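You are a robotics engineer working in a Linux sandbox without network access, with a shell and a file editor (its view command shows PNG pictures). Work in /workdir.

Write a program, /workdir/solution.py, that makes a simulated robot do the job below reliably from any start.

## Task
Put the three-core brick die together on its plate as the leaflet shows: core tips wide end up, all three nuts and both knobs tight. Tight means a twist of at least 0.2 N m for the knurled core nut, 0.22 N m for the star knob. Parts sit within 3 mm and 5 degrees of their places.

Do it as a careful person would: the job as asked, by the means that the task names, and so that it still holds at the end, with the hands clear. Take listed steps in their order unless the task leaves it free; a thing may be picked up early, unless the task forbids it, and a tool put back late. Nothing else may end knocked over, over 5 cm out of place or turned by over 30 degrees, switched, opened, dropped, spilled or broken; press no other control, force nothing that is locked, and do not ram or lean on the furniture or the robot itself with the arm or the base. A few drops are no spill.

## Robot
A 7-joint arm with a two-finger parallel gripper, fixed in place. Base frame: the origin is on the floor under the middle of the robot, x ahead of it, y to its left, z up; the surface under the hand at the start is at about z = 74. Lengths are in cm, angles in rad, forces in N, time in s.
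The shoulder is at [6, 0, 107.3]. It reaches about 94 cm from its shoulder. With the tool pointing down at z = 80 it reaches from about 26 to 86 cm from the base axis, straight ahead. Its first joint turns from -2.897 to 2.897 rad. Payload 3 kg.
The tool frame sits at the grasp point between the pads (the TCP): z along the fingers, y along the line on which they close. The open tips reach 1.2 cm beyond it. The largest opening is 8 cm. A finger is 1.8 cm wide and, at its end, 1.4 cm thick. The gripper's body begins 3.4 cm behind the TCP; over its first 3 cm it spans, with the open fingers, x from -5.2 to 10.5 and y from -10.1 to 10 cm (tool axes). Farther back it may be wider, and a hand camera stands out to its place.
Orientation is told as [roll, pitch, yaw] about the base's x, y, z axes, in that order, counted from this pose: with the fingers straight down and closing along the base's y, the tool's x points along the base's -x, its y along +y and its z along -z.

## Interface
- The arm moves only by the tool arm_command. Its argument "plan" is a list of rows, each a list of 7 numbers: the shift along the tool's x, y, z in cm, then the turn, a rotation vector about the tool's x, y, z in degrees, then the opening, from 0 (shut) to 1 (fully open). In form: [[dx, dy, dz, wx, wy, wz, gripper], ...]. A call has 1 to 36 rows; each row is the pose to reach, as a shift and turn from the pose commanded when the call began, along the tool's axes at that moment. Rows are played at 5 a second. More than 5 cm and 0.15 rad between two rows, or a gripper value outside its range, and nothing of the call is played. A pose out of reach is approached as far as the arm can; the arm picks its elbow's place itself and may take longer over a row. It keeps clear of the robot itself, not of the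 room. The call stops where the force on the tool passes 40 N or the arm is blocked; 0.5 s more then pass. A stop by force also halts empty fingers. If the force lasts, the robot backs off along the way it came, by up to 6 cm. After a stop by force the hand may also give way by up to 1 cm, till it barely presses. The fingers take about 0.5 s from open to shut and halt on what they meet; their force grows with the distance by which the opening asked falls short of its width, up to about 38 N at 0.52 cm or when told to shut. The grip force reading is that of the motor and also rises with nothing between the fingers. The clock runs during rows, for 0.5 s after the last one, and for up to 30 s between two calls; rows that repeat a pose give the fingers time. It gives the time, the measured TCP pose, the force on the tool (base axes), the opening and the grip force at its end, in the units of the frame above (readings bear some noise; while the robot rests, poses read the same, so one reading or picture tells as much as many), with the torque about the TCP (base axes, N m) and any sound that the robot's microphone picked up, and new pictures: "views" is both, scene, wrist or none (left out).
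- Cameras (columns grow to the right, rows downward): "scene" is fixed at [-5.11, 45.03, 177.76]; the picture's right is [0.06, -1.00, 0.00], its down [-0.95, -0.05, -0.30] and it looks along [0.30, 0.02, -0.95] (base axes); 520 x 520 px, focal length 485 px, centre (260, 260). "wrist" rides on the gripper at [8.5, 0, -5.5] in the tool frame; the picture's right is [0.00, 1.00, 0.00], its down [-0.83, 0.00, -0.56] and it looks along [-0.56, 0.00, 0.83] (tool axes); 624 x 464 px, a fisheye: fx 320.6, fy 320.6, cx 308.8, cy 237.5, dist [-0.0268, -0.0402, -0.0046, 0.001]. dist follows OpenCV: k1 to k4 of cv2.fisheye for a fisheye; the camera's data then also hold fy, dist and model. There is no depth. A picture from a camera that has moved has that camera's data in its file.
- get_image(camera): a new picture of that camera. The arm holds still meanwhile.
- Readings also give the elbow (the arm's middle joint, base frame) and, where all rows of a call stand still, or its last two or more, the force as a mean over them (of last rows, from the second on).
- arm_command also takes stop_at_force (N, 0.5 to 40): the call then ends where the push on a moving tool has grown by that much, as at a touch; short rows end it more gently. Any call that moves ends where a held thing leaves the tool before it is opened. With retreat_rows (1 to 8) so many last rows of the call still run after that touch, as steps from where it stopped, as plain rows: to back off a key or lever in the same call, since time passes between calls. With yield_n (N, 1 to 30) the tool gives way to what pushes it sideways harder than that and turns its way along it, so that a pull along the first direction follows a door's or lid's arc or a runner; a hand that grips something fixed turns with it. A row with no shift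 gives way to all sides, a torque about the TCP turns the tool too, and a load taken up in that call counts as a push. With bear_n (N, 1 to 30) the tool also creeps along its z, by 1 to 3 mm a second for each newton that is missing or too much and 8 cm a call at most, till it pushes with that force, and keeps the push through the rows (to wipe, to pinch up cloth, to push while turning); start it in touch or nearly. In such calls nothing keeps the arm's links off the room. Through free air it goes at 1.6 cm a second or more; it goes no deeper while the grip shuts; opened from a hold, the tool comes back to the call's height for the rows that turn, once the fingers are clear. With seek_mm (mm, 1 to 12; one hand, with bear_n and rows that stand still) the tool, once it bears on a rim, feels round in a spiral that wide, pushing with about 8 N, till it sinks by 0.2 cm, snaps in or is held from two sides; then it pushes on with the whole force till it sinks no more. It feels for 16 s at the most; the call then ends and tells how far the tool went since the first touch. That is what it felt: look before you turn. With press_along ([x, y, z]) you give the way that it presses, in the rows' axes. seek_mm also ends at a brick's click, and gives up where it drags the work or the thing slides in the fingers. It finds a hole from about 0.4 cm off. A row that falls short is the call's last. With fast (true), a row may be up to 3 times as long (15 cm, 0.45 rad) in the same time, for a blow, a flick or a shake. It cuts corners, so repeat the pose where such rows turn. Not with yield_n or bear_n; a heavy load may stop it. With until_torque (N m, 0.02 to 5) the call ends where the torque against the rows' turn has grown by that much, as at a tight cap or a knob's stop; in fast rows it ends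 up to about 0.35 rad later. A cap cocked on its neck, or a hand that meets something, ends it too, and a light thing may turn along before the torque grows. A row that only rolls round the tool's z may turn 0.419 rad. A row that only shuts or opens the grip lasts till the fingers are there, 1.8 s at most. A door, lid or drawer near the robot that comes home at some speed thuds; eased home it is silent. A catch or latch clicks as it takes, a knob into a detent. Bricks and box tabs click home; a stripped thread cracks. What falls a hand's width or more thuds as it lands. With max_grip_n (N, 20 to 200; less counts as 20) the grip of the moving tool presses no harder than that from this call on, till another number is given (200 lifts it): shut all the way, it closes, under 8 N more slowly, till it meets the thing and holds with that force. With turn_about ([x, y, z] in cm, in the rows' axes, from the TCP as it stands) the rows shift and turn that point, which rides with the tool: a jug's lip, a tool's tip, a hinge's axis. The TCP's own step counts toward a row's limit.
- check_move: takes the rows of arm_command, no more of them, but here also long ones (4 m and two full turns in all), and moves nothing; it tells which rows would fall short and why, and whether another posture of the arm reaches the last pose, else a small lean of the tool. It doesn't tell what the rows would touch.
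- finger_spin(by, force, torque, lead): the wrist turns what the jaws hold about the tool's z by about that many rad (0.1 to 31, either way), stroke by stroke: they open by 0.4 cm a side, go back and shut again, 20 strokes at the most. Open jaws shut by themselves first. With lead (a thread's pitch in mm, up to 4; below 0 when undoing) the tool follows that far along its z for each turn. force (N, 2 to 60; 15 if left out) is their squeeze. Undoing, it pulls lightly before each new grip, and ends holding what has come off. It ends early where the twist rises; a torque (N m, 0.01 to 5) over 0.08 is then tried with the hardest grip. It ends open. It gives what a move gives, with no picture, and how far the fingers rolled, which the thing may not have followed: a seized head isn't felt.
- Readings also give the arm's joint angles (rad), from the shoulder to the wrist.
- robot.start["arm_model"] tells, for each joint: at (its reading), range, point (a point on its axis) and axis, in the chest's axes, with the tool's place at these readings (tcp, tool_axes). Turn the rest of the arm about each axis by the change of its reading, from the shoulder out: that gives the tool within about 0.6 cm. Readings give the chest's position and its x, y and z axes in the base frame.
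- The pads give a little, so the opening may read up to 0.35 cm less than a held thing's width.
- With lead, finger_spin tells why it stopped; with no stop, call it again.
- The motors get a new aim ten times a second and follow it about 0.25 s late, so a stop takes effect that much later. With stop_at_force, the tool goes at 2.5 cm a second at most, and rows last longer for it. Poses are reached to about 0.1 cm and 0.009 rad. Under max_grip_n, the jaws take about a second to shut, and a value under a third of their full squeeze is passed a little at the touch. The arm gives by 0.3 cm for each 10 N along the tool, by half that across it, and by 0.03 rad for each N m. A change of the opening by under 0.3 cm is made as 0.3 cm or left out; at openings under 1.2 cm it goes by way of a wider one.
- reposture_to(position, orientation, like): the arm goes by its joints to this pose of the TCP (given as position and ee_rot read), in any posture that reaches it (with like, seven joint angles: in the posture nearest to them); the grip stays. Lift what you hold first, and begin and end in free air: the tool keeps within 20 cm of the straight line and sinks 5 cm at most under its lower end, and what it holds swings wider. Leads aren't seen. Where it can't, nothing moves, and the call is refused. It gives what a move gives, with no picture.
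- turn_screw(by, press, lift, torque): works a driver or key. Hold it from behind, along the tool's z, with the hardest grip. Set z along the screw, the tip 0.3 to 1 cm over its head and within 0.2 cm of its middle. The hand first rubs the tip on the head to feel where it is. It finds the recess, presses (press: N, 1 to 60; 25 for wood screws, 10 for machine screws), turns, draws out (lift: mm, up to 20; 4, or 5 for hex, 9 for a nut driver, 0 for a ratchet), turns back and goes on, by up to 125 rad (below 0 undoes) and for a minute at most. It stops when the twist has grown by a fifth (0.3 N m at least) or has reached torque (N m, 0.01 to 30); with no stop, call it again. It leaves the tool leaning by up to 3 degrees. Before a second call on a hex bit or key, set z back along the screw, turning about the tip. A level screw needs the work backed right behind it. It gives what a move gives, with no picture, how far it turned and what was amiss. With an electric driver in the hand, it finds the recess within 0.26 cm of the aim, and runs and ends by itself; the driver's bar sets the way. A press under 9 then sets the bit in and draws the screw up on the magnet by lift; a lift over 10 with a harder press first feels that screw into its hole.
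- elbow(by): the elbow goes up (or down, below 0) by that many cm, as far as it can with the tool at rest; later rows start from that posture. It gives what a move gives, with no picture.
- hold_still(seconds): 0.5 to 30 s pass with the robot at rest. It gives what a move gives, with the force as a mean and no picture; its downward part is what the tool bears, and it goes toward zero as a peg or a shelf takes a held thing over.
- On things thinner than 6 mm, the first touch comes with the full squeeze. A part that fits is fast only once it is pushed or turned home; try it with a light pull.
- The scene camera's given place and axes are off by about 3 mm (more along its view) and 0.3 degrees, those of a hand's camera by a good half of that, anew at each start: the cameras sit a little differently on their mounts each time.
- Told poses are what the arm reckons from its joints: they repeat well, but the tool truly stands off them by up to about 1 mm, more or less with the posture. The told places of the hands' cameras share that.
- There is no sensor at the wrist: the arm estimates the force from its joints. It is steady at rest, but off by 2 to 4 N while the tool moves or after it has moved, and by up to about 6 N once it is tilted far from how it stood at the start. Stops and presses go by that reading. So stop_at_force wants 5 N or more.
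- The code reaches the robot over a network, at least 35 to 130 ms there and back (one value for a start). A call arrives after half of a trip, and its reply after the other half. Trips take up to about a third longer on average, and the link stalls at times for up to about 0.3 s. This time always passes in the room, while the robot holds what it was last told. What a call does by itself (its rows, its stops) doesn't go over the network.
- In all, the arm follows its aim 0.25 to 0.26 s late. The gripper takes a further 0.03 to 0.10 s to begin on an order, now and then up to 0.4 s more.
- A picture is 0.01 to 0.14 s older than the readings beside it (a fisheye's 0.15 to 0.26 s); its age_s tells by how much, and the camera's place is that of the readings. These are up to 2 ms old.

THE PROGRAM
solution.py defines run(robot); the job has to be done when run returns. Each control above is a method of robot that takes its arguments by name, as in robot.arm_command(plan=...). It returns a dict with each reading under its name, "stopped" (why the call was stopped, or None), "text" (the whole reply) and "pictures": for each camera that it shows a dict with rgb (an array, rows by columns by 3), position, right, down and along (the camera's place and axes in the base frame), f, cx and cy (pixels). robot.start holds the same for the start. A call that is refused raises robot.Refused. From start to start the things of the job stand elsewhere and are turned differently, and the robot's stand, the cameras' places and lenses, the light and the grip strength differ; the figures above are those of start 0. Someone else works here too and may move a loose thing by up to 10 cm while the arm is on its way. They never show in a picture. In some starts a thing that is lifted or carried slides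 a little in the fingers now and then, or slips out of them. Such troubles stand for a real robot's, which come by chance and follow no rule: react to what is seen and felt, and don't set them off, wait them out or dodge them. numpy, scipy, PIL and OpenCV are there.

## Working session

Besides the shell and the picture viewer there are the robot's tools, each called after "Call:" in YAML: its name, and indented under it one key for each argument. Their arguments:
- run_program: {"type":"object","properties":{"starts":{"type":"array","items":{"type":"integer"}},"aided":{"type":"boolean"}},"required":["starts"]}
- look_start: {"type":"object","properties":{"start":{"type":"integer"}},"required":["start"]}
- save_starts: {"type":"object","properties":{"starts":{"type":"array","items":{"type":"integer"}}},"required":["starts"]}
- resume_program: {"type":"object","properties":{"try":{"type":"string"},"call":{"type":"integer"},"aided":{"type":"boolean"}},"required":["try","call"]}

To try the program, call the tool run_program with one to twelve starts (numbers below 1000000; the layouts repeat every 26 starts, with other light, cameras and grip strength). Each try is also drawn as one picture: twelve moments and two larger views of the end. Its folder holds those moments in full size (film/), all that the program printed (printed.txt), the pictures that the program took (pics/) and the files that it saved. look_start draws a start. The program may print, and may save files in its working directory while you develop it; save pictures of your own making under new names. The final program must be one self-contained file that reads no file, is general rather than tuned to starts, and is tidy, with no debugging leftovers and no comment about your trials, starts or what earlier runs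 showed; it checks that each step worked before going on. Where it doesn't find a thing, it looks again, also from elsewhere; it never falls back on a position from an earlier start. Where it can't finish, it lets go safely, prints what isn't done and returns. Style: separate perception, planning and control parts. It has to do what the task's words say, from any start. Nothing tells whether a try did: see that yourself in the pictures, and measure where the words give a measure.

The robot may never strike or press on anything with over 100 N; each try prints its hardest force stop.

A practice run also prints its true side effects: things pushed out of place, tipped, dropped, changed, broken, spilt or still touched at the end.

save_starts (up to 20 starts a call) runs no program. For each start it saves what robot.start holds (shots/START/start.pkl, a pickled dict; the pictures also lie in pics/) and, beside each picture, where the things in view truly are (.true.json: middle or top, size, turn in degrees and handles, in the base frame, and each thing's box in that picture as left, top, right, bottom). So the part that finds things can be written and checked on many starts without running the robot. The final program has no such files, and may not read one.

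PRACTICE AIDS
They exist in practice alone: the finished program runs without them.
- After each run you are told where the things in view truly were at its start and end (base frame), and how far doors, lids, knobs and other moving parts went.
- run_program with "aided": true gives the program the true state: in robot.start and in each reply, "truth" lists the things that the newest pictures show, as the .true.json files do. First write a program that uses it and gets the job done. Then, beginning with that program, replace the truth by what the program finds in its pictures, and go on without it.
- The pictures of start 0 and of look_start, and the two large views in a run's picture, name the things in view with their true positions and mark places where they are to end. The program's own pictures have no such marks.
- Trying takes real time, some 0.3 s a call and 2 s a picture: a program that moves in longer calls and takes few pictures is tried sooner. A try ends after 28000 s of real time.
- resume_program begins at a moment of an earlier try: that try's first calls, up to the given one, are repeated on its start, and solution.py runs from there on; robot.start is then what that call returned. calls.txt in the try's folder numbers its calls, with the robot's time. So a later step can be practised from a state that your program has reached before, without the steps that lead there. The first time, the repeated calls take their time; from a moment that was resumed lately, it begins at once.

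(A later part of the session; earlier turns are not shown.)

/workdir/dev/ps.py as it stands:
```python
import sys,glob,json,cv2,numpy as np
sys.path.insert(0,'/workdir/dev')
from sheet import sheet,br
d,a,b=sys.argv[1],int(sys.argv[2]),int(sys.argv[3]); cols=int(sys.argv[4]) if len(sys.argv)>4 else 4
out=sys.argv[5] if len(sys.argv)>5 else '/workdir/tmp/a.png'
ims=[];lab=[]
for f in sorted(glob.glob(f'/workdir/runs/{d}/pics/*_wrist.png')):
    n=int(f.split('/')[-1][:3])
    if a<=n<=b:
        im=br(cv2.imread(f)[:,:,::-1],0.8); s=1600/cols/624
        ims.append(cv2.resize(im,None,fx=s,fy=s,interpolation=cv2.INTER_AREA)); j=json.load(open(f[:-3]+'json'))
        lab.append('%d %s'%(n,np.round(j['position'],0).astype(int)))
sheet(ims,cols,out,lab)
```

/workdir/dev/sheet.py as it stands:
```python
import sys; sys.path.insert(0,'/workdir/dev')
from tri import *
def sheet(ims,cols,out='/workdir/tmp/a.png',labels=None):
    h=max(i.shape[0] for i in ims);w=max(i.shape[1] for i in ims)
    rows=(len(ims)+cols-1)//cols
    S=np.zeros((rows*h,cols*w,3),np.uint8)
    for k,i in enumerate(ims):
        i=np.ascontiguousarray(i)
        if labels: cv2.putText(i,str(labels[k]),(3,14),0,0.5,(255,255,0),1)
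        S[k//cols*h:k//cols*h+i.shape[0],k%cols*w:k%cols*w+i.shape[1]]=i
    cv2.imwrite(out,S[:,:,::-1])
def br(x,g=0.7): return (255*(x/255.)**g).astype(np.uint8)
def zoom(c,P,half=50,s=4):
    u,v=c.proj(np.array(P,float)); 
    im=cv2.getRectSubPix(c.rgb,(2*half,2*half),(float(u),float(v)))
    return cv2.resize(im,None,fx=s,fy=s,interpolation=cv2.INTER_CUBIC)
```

```bash
cd /workdir; cat src/40_bench.py src/45_plan.py
```

```text
# =============================================================================
# Planning: the leaflet's steps and what stands on the bench
# =============================================================================

NUT_THREAD, KNOB_THREAD = 0.76, 0.8
PAST_POST = np.array([(0.2, STUD_HEIGHT + 0.4), (0.2, POST_HEIGHT - 0.3), (0, DOWEL_HEIGHT + 0.3),
                      (0, DOWEL_HEIGHT - 0.6), (-0.08, 0.2), (-0.08, -0.1)])
PAST_SHORT_LINERS = np.array([(0, CORNER_PIN_HEIGHT + 0.4), (0, CORNER_PIN_HEIGHT - 0.3), (0.14, 3.3),
                              (0.14, 2.5), (0, 1.9), (0, -0.1)])


@dataclass(eq=False)
class Seat:
    """A part's place on the plate.

    On its way down the part passes guides that reach guide above the seat. It comes
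    to a stop thread above the seat, and is screwed home from there. A part that has
    to keep clear of its neighbours goes by the offsets in detour, along the plate
    and up from the seat.
    """
    kind: Kind
    pose: np.ndarray
    guide: float
    thread: float = 0.0
    detour: tuple = ()


def leaflet_steps():
    z = PLATE_HEIGHT - NOTCH_DEPTH
    rod_top, stud_top = z + ROD_TOP, PLATE_HEIGHT + STUD_HEIGHT
    seats = [Seat(BRIDGE, flat_pose(0, 0, z), NOTCH_DEPTH)]
    z += BRIDGE.size[2]
    for kind, thread in ((SLEEVE, 0), (TIP, 0), (NUT, NUT_THREAD)):
        seats += [Seat(kind, flat_pose(x, 0, z), rod_top - z, thread) for x in (-CORE_PITCH, 0, CORE_PITCH)]
        z += kind.size[2]
    z, sides = PLATE_HEIGHT, (-1, 1)
    seats += [Seat(SHORT_LINER, flat_pose(s * LINER_X, t * WALL_Y, z), STUD_HEIGHT, 0, PAST_POST * (s, 1))
              for t in sides for s in sides]
    seats += [Seat(LONG_LINER, flat_pose(s * WALL_X, 0, z, math.pi / 2), CORNER_PIN_HEIGHT, 0,
                   PAST_SHORT_LINERS * (s, 1)) for s in sides]
    z += LONG_LINER.size[2]
    seats += [Seat(CLAMP, flat_pose(0, t * WALL_Y, z), stud_top - z) for t in sides]
    z += CLAMP.size[2]
    seats += [Seat(KNOB, flat_pose(0, t * WALL_Y, z), stud_top - z, KNOB_THREAD) for t in sides]
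    return seats


class Bench:
    """The plate with the seats that are filled, the leaflet, and the loose parts last seen.

    Parts of the kinds in fallen may lie in any of their rests; failures holds the
    tool poses that did not work out in the present step.
    """

    def __init__(self, plate, leaflet):
        self.plate, self.leaflet = plate, leaflet
        self.open_seats, self.filled_seats = leaflet_steps(), []
        self.loose, self.fallen, self.failures = [], set(), []
        self.table = apply(plate.pose, PLATE.corners)[:, :2]

    def fill(self, seat):
        self.open_seats.remove(seat)
        self.filled_seats.append(seat)
        self.failures = []

    def lodge(self, part):
        """Takes note of a loose part on the die, in place of whatever else was made of it."""
        part.lodged = True
        self.loose = [part] + [thing for thing in self.loose
                               if thing.kind is not part.kind or distance(thing.place, part.place) > 2]

    def assembly(self):
        """The plate and all that is mounted on it, as one shape."""
        shape = Shape()
        shape.add_shape(PLATE.shape, np.eye(4))
        for seat in self.filled_seats:
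            shape.add_shape(seat.kind.shape, seat.pose)
        return shape

    def fixtures(self):
        return [(self.assembly(), self.plate.pose), self.leaflet.model]

    def models(self, without=None):
        return self.fixtures() + [thing.model for thing in self.loose if thing is not without]

    def wanted(self, kind):
        return sum(seat.kind is kind for seat in self.open_seats)

    def of_kind(self, kind):
        return [thing for thing in self.loose if thing.kind is kind]

    def candidates(self):
        """The loose parts for the next seat; one that is on its guides already rules out all others."""
        seat = self.open_seats[0]
        things, place = self.of_kind(seat.kind), apply(self.plate.pose, seat.pose[:3, 3])
        return [thing for thing in things if distance(thing.place, place) < 0.6] or things

    def sure_of(self, kind):
        return sum(thing.score > SURE_SCORE for thing in self.of_kind(kind))

    def nearest(self, kind, place, within):
        near = [thing for thing in self.of_kind(kind) if distance(thing.place, place) < within]
        return min(near, key=lambda thing: distance(thing.place, place), default=None)

    def tallest_loose(self):
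        """The height that a part may have which has been moved without being seen."""
        return max([seat.kind.size[2] for seat in self.open_seats], default=0)

    def failures_like(self, tool):
        return sum(np.abs(tool - failure)[:2].max() < 0.4 for failure in self.failures)

    def is_mounted(self, thing):
        return any(np.linalg.norm(thing.place - apply(self.plate.pose @ seat.pose, seat.kind.middle)) < 0.8
                   for seat in self.filled_seats if seat.kind is thing.kind)

    def over_plate(self, place, margin=0.0):
        return (np.abs(apply(inverse(self.plate.pose), place)) < np.divide(PLATE.size, 2) + margin)[:2].all()

    def depth_on_table(self, place):
        """How far a place is inside the edge of as much of the table as has been seen."""
        return cv2.pointPolygonTest(self.table, (float(place[0]), float(place[1])), True)

    def on_open_table(self, thing):
        """Whether a thing is outside the plate and well inside the table's edge."""
        ends = apply(thing.footing, [(side * thing.rest.size[0] / 2, 0, 0) for side in (-1, 1)])
        return min(map(self.depth_on_table, ends)) > (6 if thing.kind.round else 2) and not overlap(thing, self.plate)

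    def update(self, view, centre, radius):
        """Replaces what was known about the parts around centre by what the view shows."""
        fixtures = self.fixtures() + [thing.model for thing in self.loose if thing.lodged]
        found = detect(view, list(filter(self.wanted, PARTS)), centre, radius, fixtures, self.loose, self.fallen)
        self.table = cv2.convexHull(np.array([*self.table, *table_outline(view)], np.float32))[:, 0]
        found = [new for new in found if new.score > 0.7 or self.depth_on_table(new.place) > -3]
        unseen = [old for old in self.loose if old.lodged or distance(old.place, centre) > radius - 1
                  or share_seen(view, old, self.models(without=old)) < 0.5]
        found = [new for new in found if new.score > 0.65 and share_seen(view, new, fixtures) > 0.5
                 or not any(overlap(new, old) for old in unseen)]
        self.loose = found + [old for old in unseen if not any(overlap(new, old) for new in found)]


# =============================================================================
# Planning: reach, clearance, grips and routes
# =============================================================================

SHOULDER = np.array([6.0, 0.0, 107.3])
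SHORTEST_SPAN, LONGEST_SPAN = 21.9, 71.9
WRIST_LENGTH, WRIST_OFFSET = 20.7, 8.8
FOOT_RADIUS, NEAREST_REACH = 16.5, 31.0
HAND_ENDS = np.array([(10.6, 0, -4.7), (10.6, 0, -9), (0, 10.1, -3.4), (0, -10.1, -3.4)])
WRIST_RANGE = (-1.75, 3.3)
FULL_OPENING = 8.0
HEADROOM, FINGER_CLEARANCE = 1.2, 0.35
LOOK_HEIGHT = 7.0
ROW_TURN = 0.13
PUSH_GAP = 0.5


def bearing(place):
    return azimuth(place - SHOULDER)


def wrist_turn(tool):
    """The hand's yaw counted from the arm's own direction."""
    middle = sum(WRIST_RANGE) / 2
    return middle + wrap(hand_angles(tool)[0] - bearing(tool[:3, 3]) - middle)


def arm_span(tool):
    """The distance from the shoulder to the wrist."""
    axis = tool[:3, 2]
    inward = SHOULDER - (tool[:3, 3] - WRIST_LENGTH * axis)
    return np.linalg.norm(inward - WRIST_OFFSET * unit(inward - (inward @ axis) * axis))


def too_near(tool):
    """Whether the elbow cannot fold far enough for this pose, or the hand would meet the arm's foot."""
    nearest = min(distance(end, SHOULDER) for end in apply(tool, HAND_ENDS))
    return arm_span(tool) < SHORTEST_SPAN or nearest < FOOT_RADIUS


def not_too_near(tool):
    while too_near(tool):
        tool = shifted(tool, 0.2 * heading(bearing(tool[:3, 3])))
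    return tool


def not_too_far(tool):
    while arm_span(tool) > LONGEST_SPAN - 1:
        tool = shifted(tool, -0.2 * heading(bearing(tool[:3, 3])))
    return tool


def spare_reach(tool):
    """By how much the arm could still stretch at this pose; negative where it is out of reach."""
    place, axis = tool[:3, 3], tool[:3, 2]
    radius, outward = distance(place, SHOULDER), axis @ heading(bearing(place))
    if not WRIST_RANGE[0] < wrist_turn(tool) < WRIST_RANGE[1] or outward > radius / 110:
        return -1.0
    return -1.0 if too_near(raised(tool, 1.5)) else LONGEST_SPAN - arm_span(tool)


def within_reach(place, farthest):
    """The nearest place that is neither too close to the arm's foot nor beyond farthest."""
    radius = np.clip(distance(place, SHOULDER), NEAREST_REACH, farthest)
    return np.r_[(SHOULDER + radius * heading(bearing(place)))[:2], place[2]]


class Relief:
    """The height of whatever stands on the table, each thing grown sideways by a margin."""
    CELL, HALF = 0.2, 110.0

    def __init__(self, models, margin, floor=TABLE_Z):
        side = int(2 * self.HALF / self.CELL)
        self.heights = np.full((side, side), floor, np.float32)
        hulls = [apply(place, hull) for shape, place in models for hull in shape.hulls]
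        for hull in sorted(hulls, key=lambda hull: hull[:, 2].max()):
            cv2.fillConvexPoly(self.heights, cv2.convexHull(self.cells(hull)), max(floor, hull[:, 2].max()))
        disc = cv2.getStructuringElement(cv2.MORPH_ELLIPSE, (2 * round(margin / self.CELL) + 1,) * 2)
        self.heights = cv2.dilate(self.heights, disc)

    def cells(self, points):
        cells = np.round((points[:, :2] + self.HALF) / self.CELL)
        return cells.clip(0, len(self.heights) - 1).astype(np.int32)

    def clearance(self, points):
        columns, rows = self.cells(points).T
        return float((points[:, 2] - self.heights[rows, columns]).min())


HAND_BODY = np.vstack([block_surface(low, high, step) for low, high, step in (
    ((-1.9, -10.1, -5.4), (1.9, 10.1, -3.4), 0.7), ((-3.0, -10.4, -11), (3.0, 10.4, -5.4), 1.5),
    ((-5.3, -1.9, -9), (0, 1.9, -4.5), 0.7), ((0, -2, -9), (7.5, 2, -5.3), 0.7),
    ((7.5, -2, -9), (10.6, 2, -4.7), 0.7), ((-6, -6, -26), (6, 6, -11), 3.0))])


@lru_cache(maxsize=32)
def hand_points(opening):
    return np.vstack([HAND_BODY] + [block_surface(*block, 0.5) for block in finger_blocks(opening)])


LEANS = np.arange(-80, 126) / 100
UPS_IN_TOOL = np.c_[np.sin(LEANS), 0 * LEANS, -np.cos(LEANS)]
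HAND_DEPTHS = -(hand_points(0) @ UPS_IN_TOOL.T).min(axis=0)


@dataclass
class Landing:
    """How to put a held part down: the hand's lean and height, and the regrips to get it upright."""
    lean: float
    height: float
    regrips: int
    cost: float


@dataclass
class Grip:
    """A way to take a part, which then has to be put down and taken again regrips times."""
    thing: Thing
    tool: np.ndarray
    opening: float
    width: float
    regrips: int
    cost: float


@dataclass
class Push:
    """A way to bring a part to the pose outcome with the finger tips, which go from tool to end."""
    thing: Thing
    tool: np.ndarray
    opening: float
    end: np.ndarray
    outcome: np.ndarray


def settle_in_jaws(kind, in_hand):
    """How a part lies once the jaws have shut on it: square to the pads and midway between them."""
    across = np.abs(in_hand[1, :3]).argmax()
    if across < 2 and (kind.round or kind is BRIDGE):
        axis, keep = in_hand[:3, 2], (1, 0, 1)
    else:
        axis, keep = in_hand[:3, across], (0, 1, 0)
    normal = np.cross(axis, unit(axis * keep))
    settled = pose(rotation=turn(unit(normal) * math.asin(np.linalg.norm(normal)))) @ in_hand
    return shifted(settled, -apply(settled, kind.middle) * (0, 1, 0))


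def plan_landing(kind, in_hand):
    """The lean of the hand that leaves a held part on the table as near to upright as may be."""
    depths = -(apply(in_hand, kind.corners) @ UPS_IN_TOOL.T).min(axis=0)
    drops = (HAND_DEPTHS + 0.15 - depths).clip(0)
    tilts = kind.angles_to_rests(UPS_IN_TOOL @ in_hand[:3, :3])
    unsafe = (tilts > [rest.settle for rest in kind.rests]) | (drops > 0.35)[:, None]
    regrips = [rest.regrips for rest in kind.rests] + 4 * unsafe
    costs = 8 * tilts + (np.abs(LEANS) + 5 * drops)[:, None]
    i, j = np.unravel_index((costs + 20 * regrips).argmin(), costs.shape)
    return Landing(LEANS[i], depths[i] + drops[i], regrips[i, j], costs[i, j])


def jaw_lines(thing):
    """How the jaws can span a part: their direction, its width there, and the heights in it to grip at."""
    kind, rest, axes = thing.kind, thing.rest, thing.pose[:3, :3].T
    heights = (kind.grip_z,) if rest is kind.upright else kind.turn_z
    if kind is BRIDGE:
        return [(axes[0], ROD_WIDTH, heights)]
    if kind.round and not rest.lying:
        return [(heading(bearing(thing.place) + k * math.pi / 12), kind.size[0], heights) for k in range(12)]
    sideways = unit(np.cross(axes[2], (0, 0, 1))) if kind.round else axes[1]
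    lines = [(sideways, kind.size[1], heights), (axes[2], kind.size[2], (kind.middle[2],))]
    return [line for line in lines if abs(line[0][2]) < (0.3 if kind.round else 0.72)]


def grip_poses(thing):
    """Tool poses that would grip the part: with its width, their awkwardness, and if it can be mounted so."""
    kind, upright, level = thing.kind, thing.rest is thing.kind.upright, thing.pose[2, 2] > 0.999
    leans = (0, 0.15, -0.15, 0.3, -0.3, 0.45, 0.6) if upright else np.arange(-5, 13) / 10
    slides = (0,) if kind.round or kind is BRIDGE else (0, 2.5, -2.5, 4.5, -4.5)
    rolls = (0, 0.2, -0.2, 0.35, -0.35, 0.45, -0.45) if upright and kind in (SHORT_LINER, LONG_LINER) else (0,)
    for across, width, heights in jaw_lines(thing):
        for side, z, lean, roll, slide in product((-1, 1), heights, leans, rolls, slides):
            yaw = azimuth(across) + side * math.pi / 2
            tool = hand_pose(apply(thing.pose, (slide, 0, z)), yaw, lean, roll)
            direct = level and not lean and not roll and abs(slide) <= (0 if kind is CLAMP else 2.5)
            yield tool, width, 3 * abs(lean) + 8 * abs(roll) + 0.5 * abs(slide), direct


def window_poses(thing, plate_yaw):
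    """Like grip_poses, but askew and off-centre: just good enough to lift a small part out of the plate."""
    corners = apply(thing.pose, thing.kind.corners)
    for skew in (0, 0.15, -0.15, 0.3, -0.3):
        along, across = heading(plate_yaw + skew), heading(plate_yaw + skew + math.pi / 2)
        spread = (corners - thing.place) @ along
        middle = thing.place + along * (spread.min() + spread.max()) / 2 + (0, 0, 0.2 * (not thing.rest.lying))
        for side, lean, roll, aside, rise in product((-1, 1), np.arange(-4, 6) / 10, (0, 0.2, -0.2),
                                                     (0, 0.35, -0.35, 0.7, -0.7), (0.4, 0.7, 1.0)):
            tool = hand_pose(middle + aside * across + (0, 0, rise), azimuth(side * across), lean, roll)
            yield tool, np.ptp(spread), 3 * abs(lean) + 8 * abs(roll) + 4 * abs(aside) + 4 * rise, False


def shallow_poses(thing):
    """Like grip_poses, but with the finger tips only and at every slant: for a part that is hemmed in."""
    slides = (0,) if thing.kind.round else (0, 1.2, -1.2, 2.5, -2.5, 4, -4)
    for across, width, _ in jaw_lines(thing):
        for side, depth, lean, roll, slide in product((-1, 1), (0.3, -0.3), np.arange(-3, 4) * 0.15,
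                                                      np.arange(-4, 5) / 10, slides):
            place = thing.place + slide * thing.pose[:3, 0] + (0, 0, thing.rest.size[2] / 2 - depth)
            tool = hand_pose(place, azimuth(across) + side * math.pi / 2, lean, roll)
            yield tool, width, 3 * abs(lean) + 8 * abs(roll) + 0.7 * abs(slide) - 2 * depth, False


def plan_grips(bench, thing, hand_yaw, without=None, last_resort=False):
    """The grips on a part that the arm can reach and that touch nothing else, best first."""
    kind, others = thing.kind, bench.models(without=without or thing)
    snug, roomy = (Relief(others, margin, floor=0) for margin in (0.25, 0.9))
    itself = Relief([thing.model], 0.25, floor=0)
    highest_lift = 0.5 if thing.rest is kind.upright else 1.0
    poses = list(grip_poses(thing))
    if kind.round and overlap(thing, bench.plate):
        poses += window_poses(thing, yaw_of(bench.plate.pose))
    if last_resort and kind not in (BRIDGE, CLAMP):
        poses += shallow_poses(thing)
    grips = []
    for tool, width, cost, direct in poses:
        lift = max(0.0, TABLE_Z + FINGER_CLEARANCE - apply(tool, hand_points(width + 2.2))[:, 2].min())
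        tool = raised(tool, lift)
        spare = spare_reach(tool)
        if spare < 0.3 or lift > highest_lift or itself.clearance(apply(tool, HAND_BODY)) < 0.3:
            continue
        gap = next((gap for gap in (2.2, 1.0) if snug.clearance(apply(tool, hand_points(width + gap))) > 0.15), 0)
        if not gap:
            continue
        landing = None if direct else plan_landing(kind, settle_in_jaws(kind, inverse(tool) @ thing.pose))
        regrips = 0 if direct else 1 + landing.regrips
        sight = np.linspace(thing.place, apply(raised(tool, LOOK_HEIGHT), CAMERA_MOUNT[:3, 3]), 40)
        cost += 0 if direct else 6 * regrips - 3 + landing.cost + lift + 8 * (regrips > thing.rest.regrips)
        cost += 1.0 * (roomy.clearance(apply(tool, hand_points(width + gap))) < 0.6) + 0.5 * (gap < 2)
        cost += 1.5 * (snug.clearance(sight) < 0) + max(0, 1.5 - spare) + 3 * bench.failures_like(tool)
        cost += 0.15 * abs(wrist_turn(tool)) + 0.4 * abs(wrap(hand_angles(tool)[0] - hand_yaw))
        if regrips <= thing.rest.regrips + 1:
            grips.append(Grip(thing, tool, width + gap, width, regrips, cost))
    return sorted(grips, key=lambda grip: grip.cost)


def best_grip(bench, thing, hand_yaw):
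    grips = plan_grips(bench, thing, hand_yaw)
    if not grips or bench.failures_like(grips[0].tool):
        grips = plan_grips(bench, thing, hand_yaw, last_resort=True)
    return grips[0] if grips else None


def is_handy(bench, thing, without=None, spare_regrips=0):
    """Whether a part can be gripped where it lies, with no regrip just to get it somewhere else."""
    return any(grip.regrips <= thing.rest.regrips + spare_regrips for grip in plan_grips(bench, thing, 0, without))


def push_starts(thing, way, heights):
    """Tool poses a little behind a part, with their openings, from which to push it along way."""
    kind, size = thing.kind, thing.rest.size
    broadside = not kind.round and abs(way @ thing.footing[:3, 1]) > 0.5
    opening = 6.0 if broadside else 0.4 * size[0] * kind.round
    swings = np.radians((0, 180) if opening else (0, 180, 90, -90, 60, -60, 120, -120))
    for swing, height, lean in product(swings, heights, (0, 0.2, -0.2, 0.35)):
        ahead, aside = abs(math.cos(swing)), abs(math.sin(swing))
        behind = (size[1] if broadside else max(size[:2])) / 2 + PUSH_GAP + 0.9 * ahead + 1.45 * aside
        place = thing.footing[:3, 3] - behind * way + (0, 0, height + 0.8 * abs(lean))
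        if lean * ahead < 0.25:
            yield hand_pose(place, azimuth(way) + swing, lean), opening


def find_push(bench, relief, thing, stroke, heights, outcome):
    """A push by this stroke that the arm can make without touching anything else, or None."""
    shifts = np.linspace(0, 1, 2 + int(2 * np.linalg.norm(stroke)))[:, None] * stroke
    for start, opening in push_starts(thing, heading(azimuth(stroke)), heights):
        hand = apply(start, hand_points(opening))
        if all(relief.clearance(hand + shift) > 0.3 and spare_reach(shifted(start, shift)) > 0.3
               for shift in shifts) and not bench.failures_like(start):
            return Push(thing, start, opening, shifted(start, stroke), outcome)
    return None


def plan_sliding(bench, thing, spare_regrips):
    """The shortest push that brings a cramped part to where it is handy."""
    kind, part = thing.kind, apply(thing.pose, part_points(thing.kind))
    for_hand, for_part = (Relief(bench.models(without=thing), margin, floor=0) for margin in (0.25, 0))
    sides = 12 if kind.round else 4
    for length, side in product((3, 6, 10, 14), range(sides)):
        way = heading(yaw_of(thing.footing) + 2 * math.pi * side / sides)
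        pushed = Thing(kind, shifted(thing.pose, length * way))
        free = all(for_part.clearance(part + step * way) > -0.1 for step in range(1, length + 1))
        heights = (1.5, 3.2) if thing.rest.size[2] > 2.5 and side % 2 == 0 else (1.5,)
        if free and bench.on_open_table(pushed):
            push = find_push(bench, for_hand, thing, (length + PUSH_GAP) * way, heights, pushed.pose)
            if push and is_handy(bench, pushed, thing, spare_regrips):
                return push
    return None


def plan_toppling(bench, thing):
    """A rising push on the top of a bar that stands on edge, which lays it flat; to a free side if it can."""
    kind, relief = thing.kind, Relief(bench.models(without=thing), 0.25, floor=0)
    ways = [side * thing.footing[:3, 1] for side in (-1, 1)]
    flat = [shifted(thing.footing, sum(kind.size[1:]) / 2 * way) for way in ways]
    pushes = [find_push(bench, relief, thing, 2 * way + (0, 0, 1), (kind.size[1] + 0.4,), outcome)
              for way, outcome in zip(ways, flat)]
    return max(filter(None, pushes), key=lambda push: relief.clearance(apply(push.outcome, part_points(kind))),
               default=None)


def is_urgent(bench, thing):
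    """Whether a part is on the die, or beside it where others of its kind would shut it in."""
    return thing.score > 0.65 and bench.over_plate(thing.place, (2, 10, 0) if thing.kind is SHORT_LINER else 0)


def plan_handling(bench, things, hand_yaw):
    """The best grip on any of these parts, or a push where that serves better; None if there is neither."""
    on_edge = [thing for thing in things if thing.kind is CLAMP and thing.rest.lying]
    for push in filter(None, (plan_toppling(bench, thing) for thing in on_edge)):
        return push

    def cost(grip):
        thing = grip.thing
        doubt = 8 * max(0, 0.7 - thing.score) + 8 * (thing.score < DOUBTFUL_SCORE)
        return grip.cost + doubt - 20 * is_urgent(bench, thing) + 0.02 * distance(thing.place, SHOULDER)

    grip = min(filter(None, (best_grip(bench, thing, hand_yaw) for thing in things)), key=cost, default=None)
    if grip is None or grip.regrips and grip.thing.kind is CLAMP:
        for spare_regrips in (0,) if grip else (0, 1):
            pushes = list(filter(None, (plan_sliding(bench, thing, spare_regrips) for thing in things)))
            if pushes:
                return min(pushes, key=lambda push: distance(push.tool[:3, 3], push.end[:3, 3]))
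    return grip


def free_places(bench, kind, in_hand, tool):
    """Tool poses that leave a held part on a free place, nearest first, each with the part as it will lie."""
    landing = plan_landing(kind, in_hand)
    relief = Relief(bench.models(), 1.4)
    hand, part = hand_points(kind.size[1] + 2), apply(in_hand, part_points(kind))
    turns = [wrist_turn(tool) if abs(landing.lean) < 0.3 else 0, 1.5, 0, -1.2, 2.8]
    steps = np.arange(-80, 81, 2.0)
    for step in sorted(product(steps, steps), key=lambda step: math.hypot(*step)):
        place = np.r_[tool[:2, 3] + step, TABLE_Z + landing.height]
        if not NEAREST_REACH + 1 < distance(place, SHOULDER) < 77:
            continue
        for turn_of_wrist in turns:
            put = hand_pose(place, bearing(place) + turn_of_wrist, landing.lean)
            if relief.clearance(apply(put, part)) < -0.05 or relief.clearance(apply(put, hand)) < 0:
                continue
            tilted = Thing(kind, put @ in_hand)
            thing = Thing(kind, tilted.footing @ tilted.rest.pose, 1.0)
            if spare_reach(put) > 1.5 and not bench.failures_like(put) and bench.on_open_table(thing):
                yield put, thing


def plan_putting_down(bench, kind, in_hand, tool):
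    """The nearest free place where a held part will be handy, or else the nearest of all."""
    places = list(islice(free_places(bench, kind, in_hand, tool), 400))
    return next((place for place in places if is_handy(bench, place[1])), places[0] if places else None)


def plan_mounting(bench, seat, in_hand, hand_yaw):
    """The seat's pose on the plate, turned so that the hand holds the part there with ease."""
    spins = np.arange(24) * math.pi / 12 if seat.kind.round else (0, math.pi)
    away = yaw_of(bench.plate.pose) + math.pi / 2

    def cost(place):
        tool = bench.plate.pose @ place @ inverse(in_hand)
        yaw = hand_angles(tool)[0]
        return 10 * (spare_reach(tool) < 0) + abs(wrap(yaw - away)) + 0.3 * abs(wrap(yaw - hand_yaw))

    return min((seat.pose @ flat_pose(0, 0, 0, spin) for spin in spins), key=cost)


def turned_like(home, kind, held):
    """A part's pose on its seat, turned as near to the held part's as its symmetry allows."""
    yaw = yaw_of(inverse(home) @ held)
    return home @ flat_pose(0, 0, 0, yaw if kind.round else yaw - wrap(yaw, math.pi))


def way_in(seat, plate, home, in_hand):
    """Tool poses from above a seat's guides down to a little past where the part stops."""
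    straight = [(0, seat.guide + 0.4), (0, seat.thread - (0.25 if seat.thread else 0.1))]
    return [shifted(home, plate[:3, :3] @ (x, 0, z)) @ inverse(in_hand)
            for x, z in (seat.detour if len(seat.detour) else straight)]


def plan_route(start, start_turn, goal, body, relief, step):
    """Tool poses that go up, across as low as the relief allows for the body's points, and down."""
    first, last = hand_angles(start), hand_angles(goal)
    first[0] = bearing(start[:3, 3]) + start_turn
    last[0] = bearing(goal[:3, 3]) + wrist_turn(goal)
    span, swing = np.linalg.norm(goal[:3, 3] - start[:3, 3]), np.linalg.norm(last - first)
    count = math.ceil(1.4 * max(span / step, swing / ROW_TURN, 0.5))
    shares = (1 - np.cos(np.linspace(0, math.pi, count + 1))) / 2
    poses = []
    for share in shares:
        place, angles = start[:3, 3] + share * (goal[:3, 3] - start[:3, 3]), first + share * (last - first)
        between = not_too_far(hand_pose(within_reach(place, math.inf), *angles))
        poses.append(between if 0 < share < 1 else hand_pose(place, *angles))
    level = np.array([p[2, 3] for p in poses])
    needed = level + [HEADROOM - relief.clearance(apply(p, body)) for p in poses]
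    needed = (needed - (span + 10 * swing) * np.abs(shares[:, None] - shares)).max(axis=1)
    needed = np.minimum(np.maximum.accumulate(needed), np.maximum.accumulate(needed[::-1])[::-1])
    poses = [raised(p, lift) for p, lift in zip(poses, (needed - level).clip(0))]
    return [poses[0], *poses, poses[-1], goal]
```

```bash
cd /workdir; python dev/ps.py 042_start317 455 570 6 tmp/a.png; python dev/ps.py 042_start317 571 700 6 tmp/b.png;  grep -n "CLAMP" src/*.py | head -30
```

```text
src/25_kit.py:75:CLAMP = Kind("clamp bar", bar_shape(29, 1.8, 1, [(-WALL_X, 0.35), (0, 0.45), (WALL_X, 0.35)]),
src/25_kit.py:79:PARTS = (BRIDGE, SLEEVE, TIP, NUT, SHORT_LINER, LONG_LINER, CLAMP, KNOB)
src/40_bench.py:42:    seats += [Seat(CLAMP, flat_pose(0, t * WALL_Y, z), stud_top - z) for t in sides]
src/40_bench.py:43:    z += CLAMP.size[2]
src/45_plan.py:183:            direct = level and not lean and not roll and abs(slide) <= (0 if kind is CLAMP else 2.5)
src/45_plan.py:220:    if last_resort and kind not in (BRIDGE, CLAMP):
src/45_plan.py:316:    on_edge = [thing for thing in things if thing.kind is CLAMP and thing.rest.lying]
src/45_plan.py:326:    if grip is None or grip.regrips and grip.thing.kind is CLAMP:
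```

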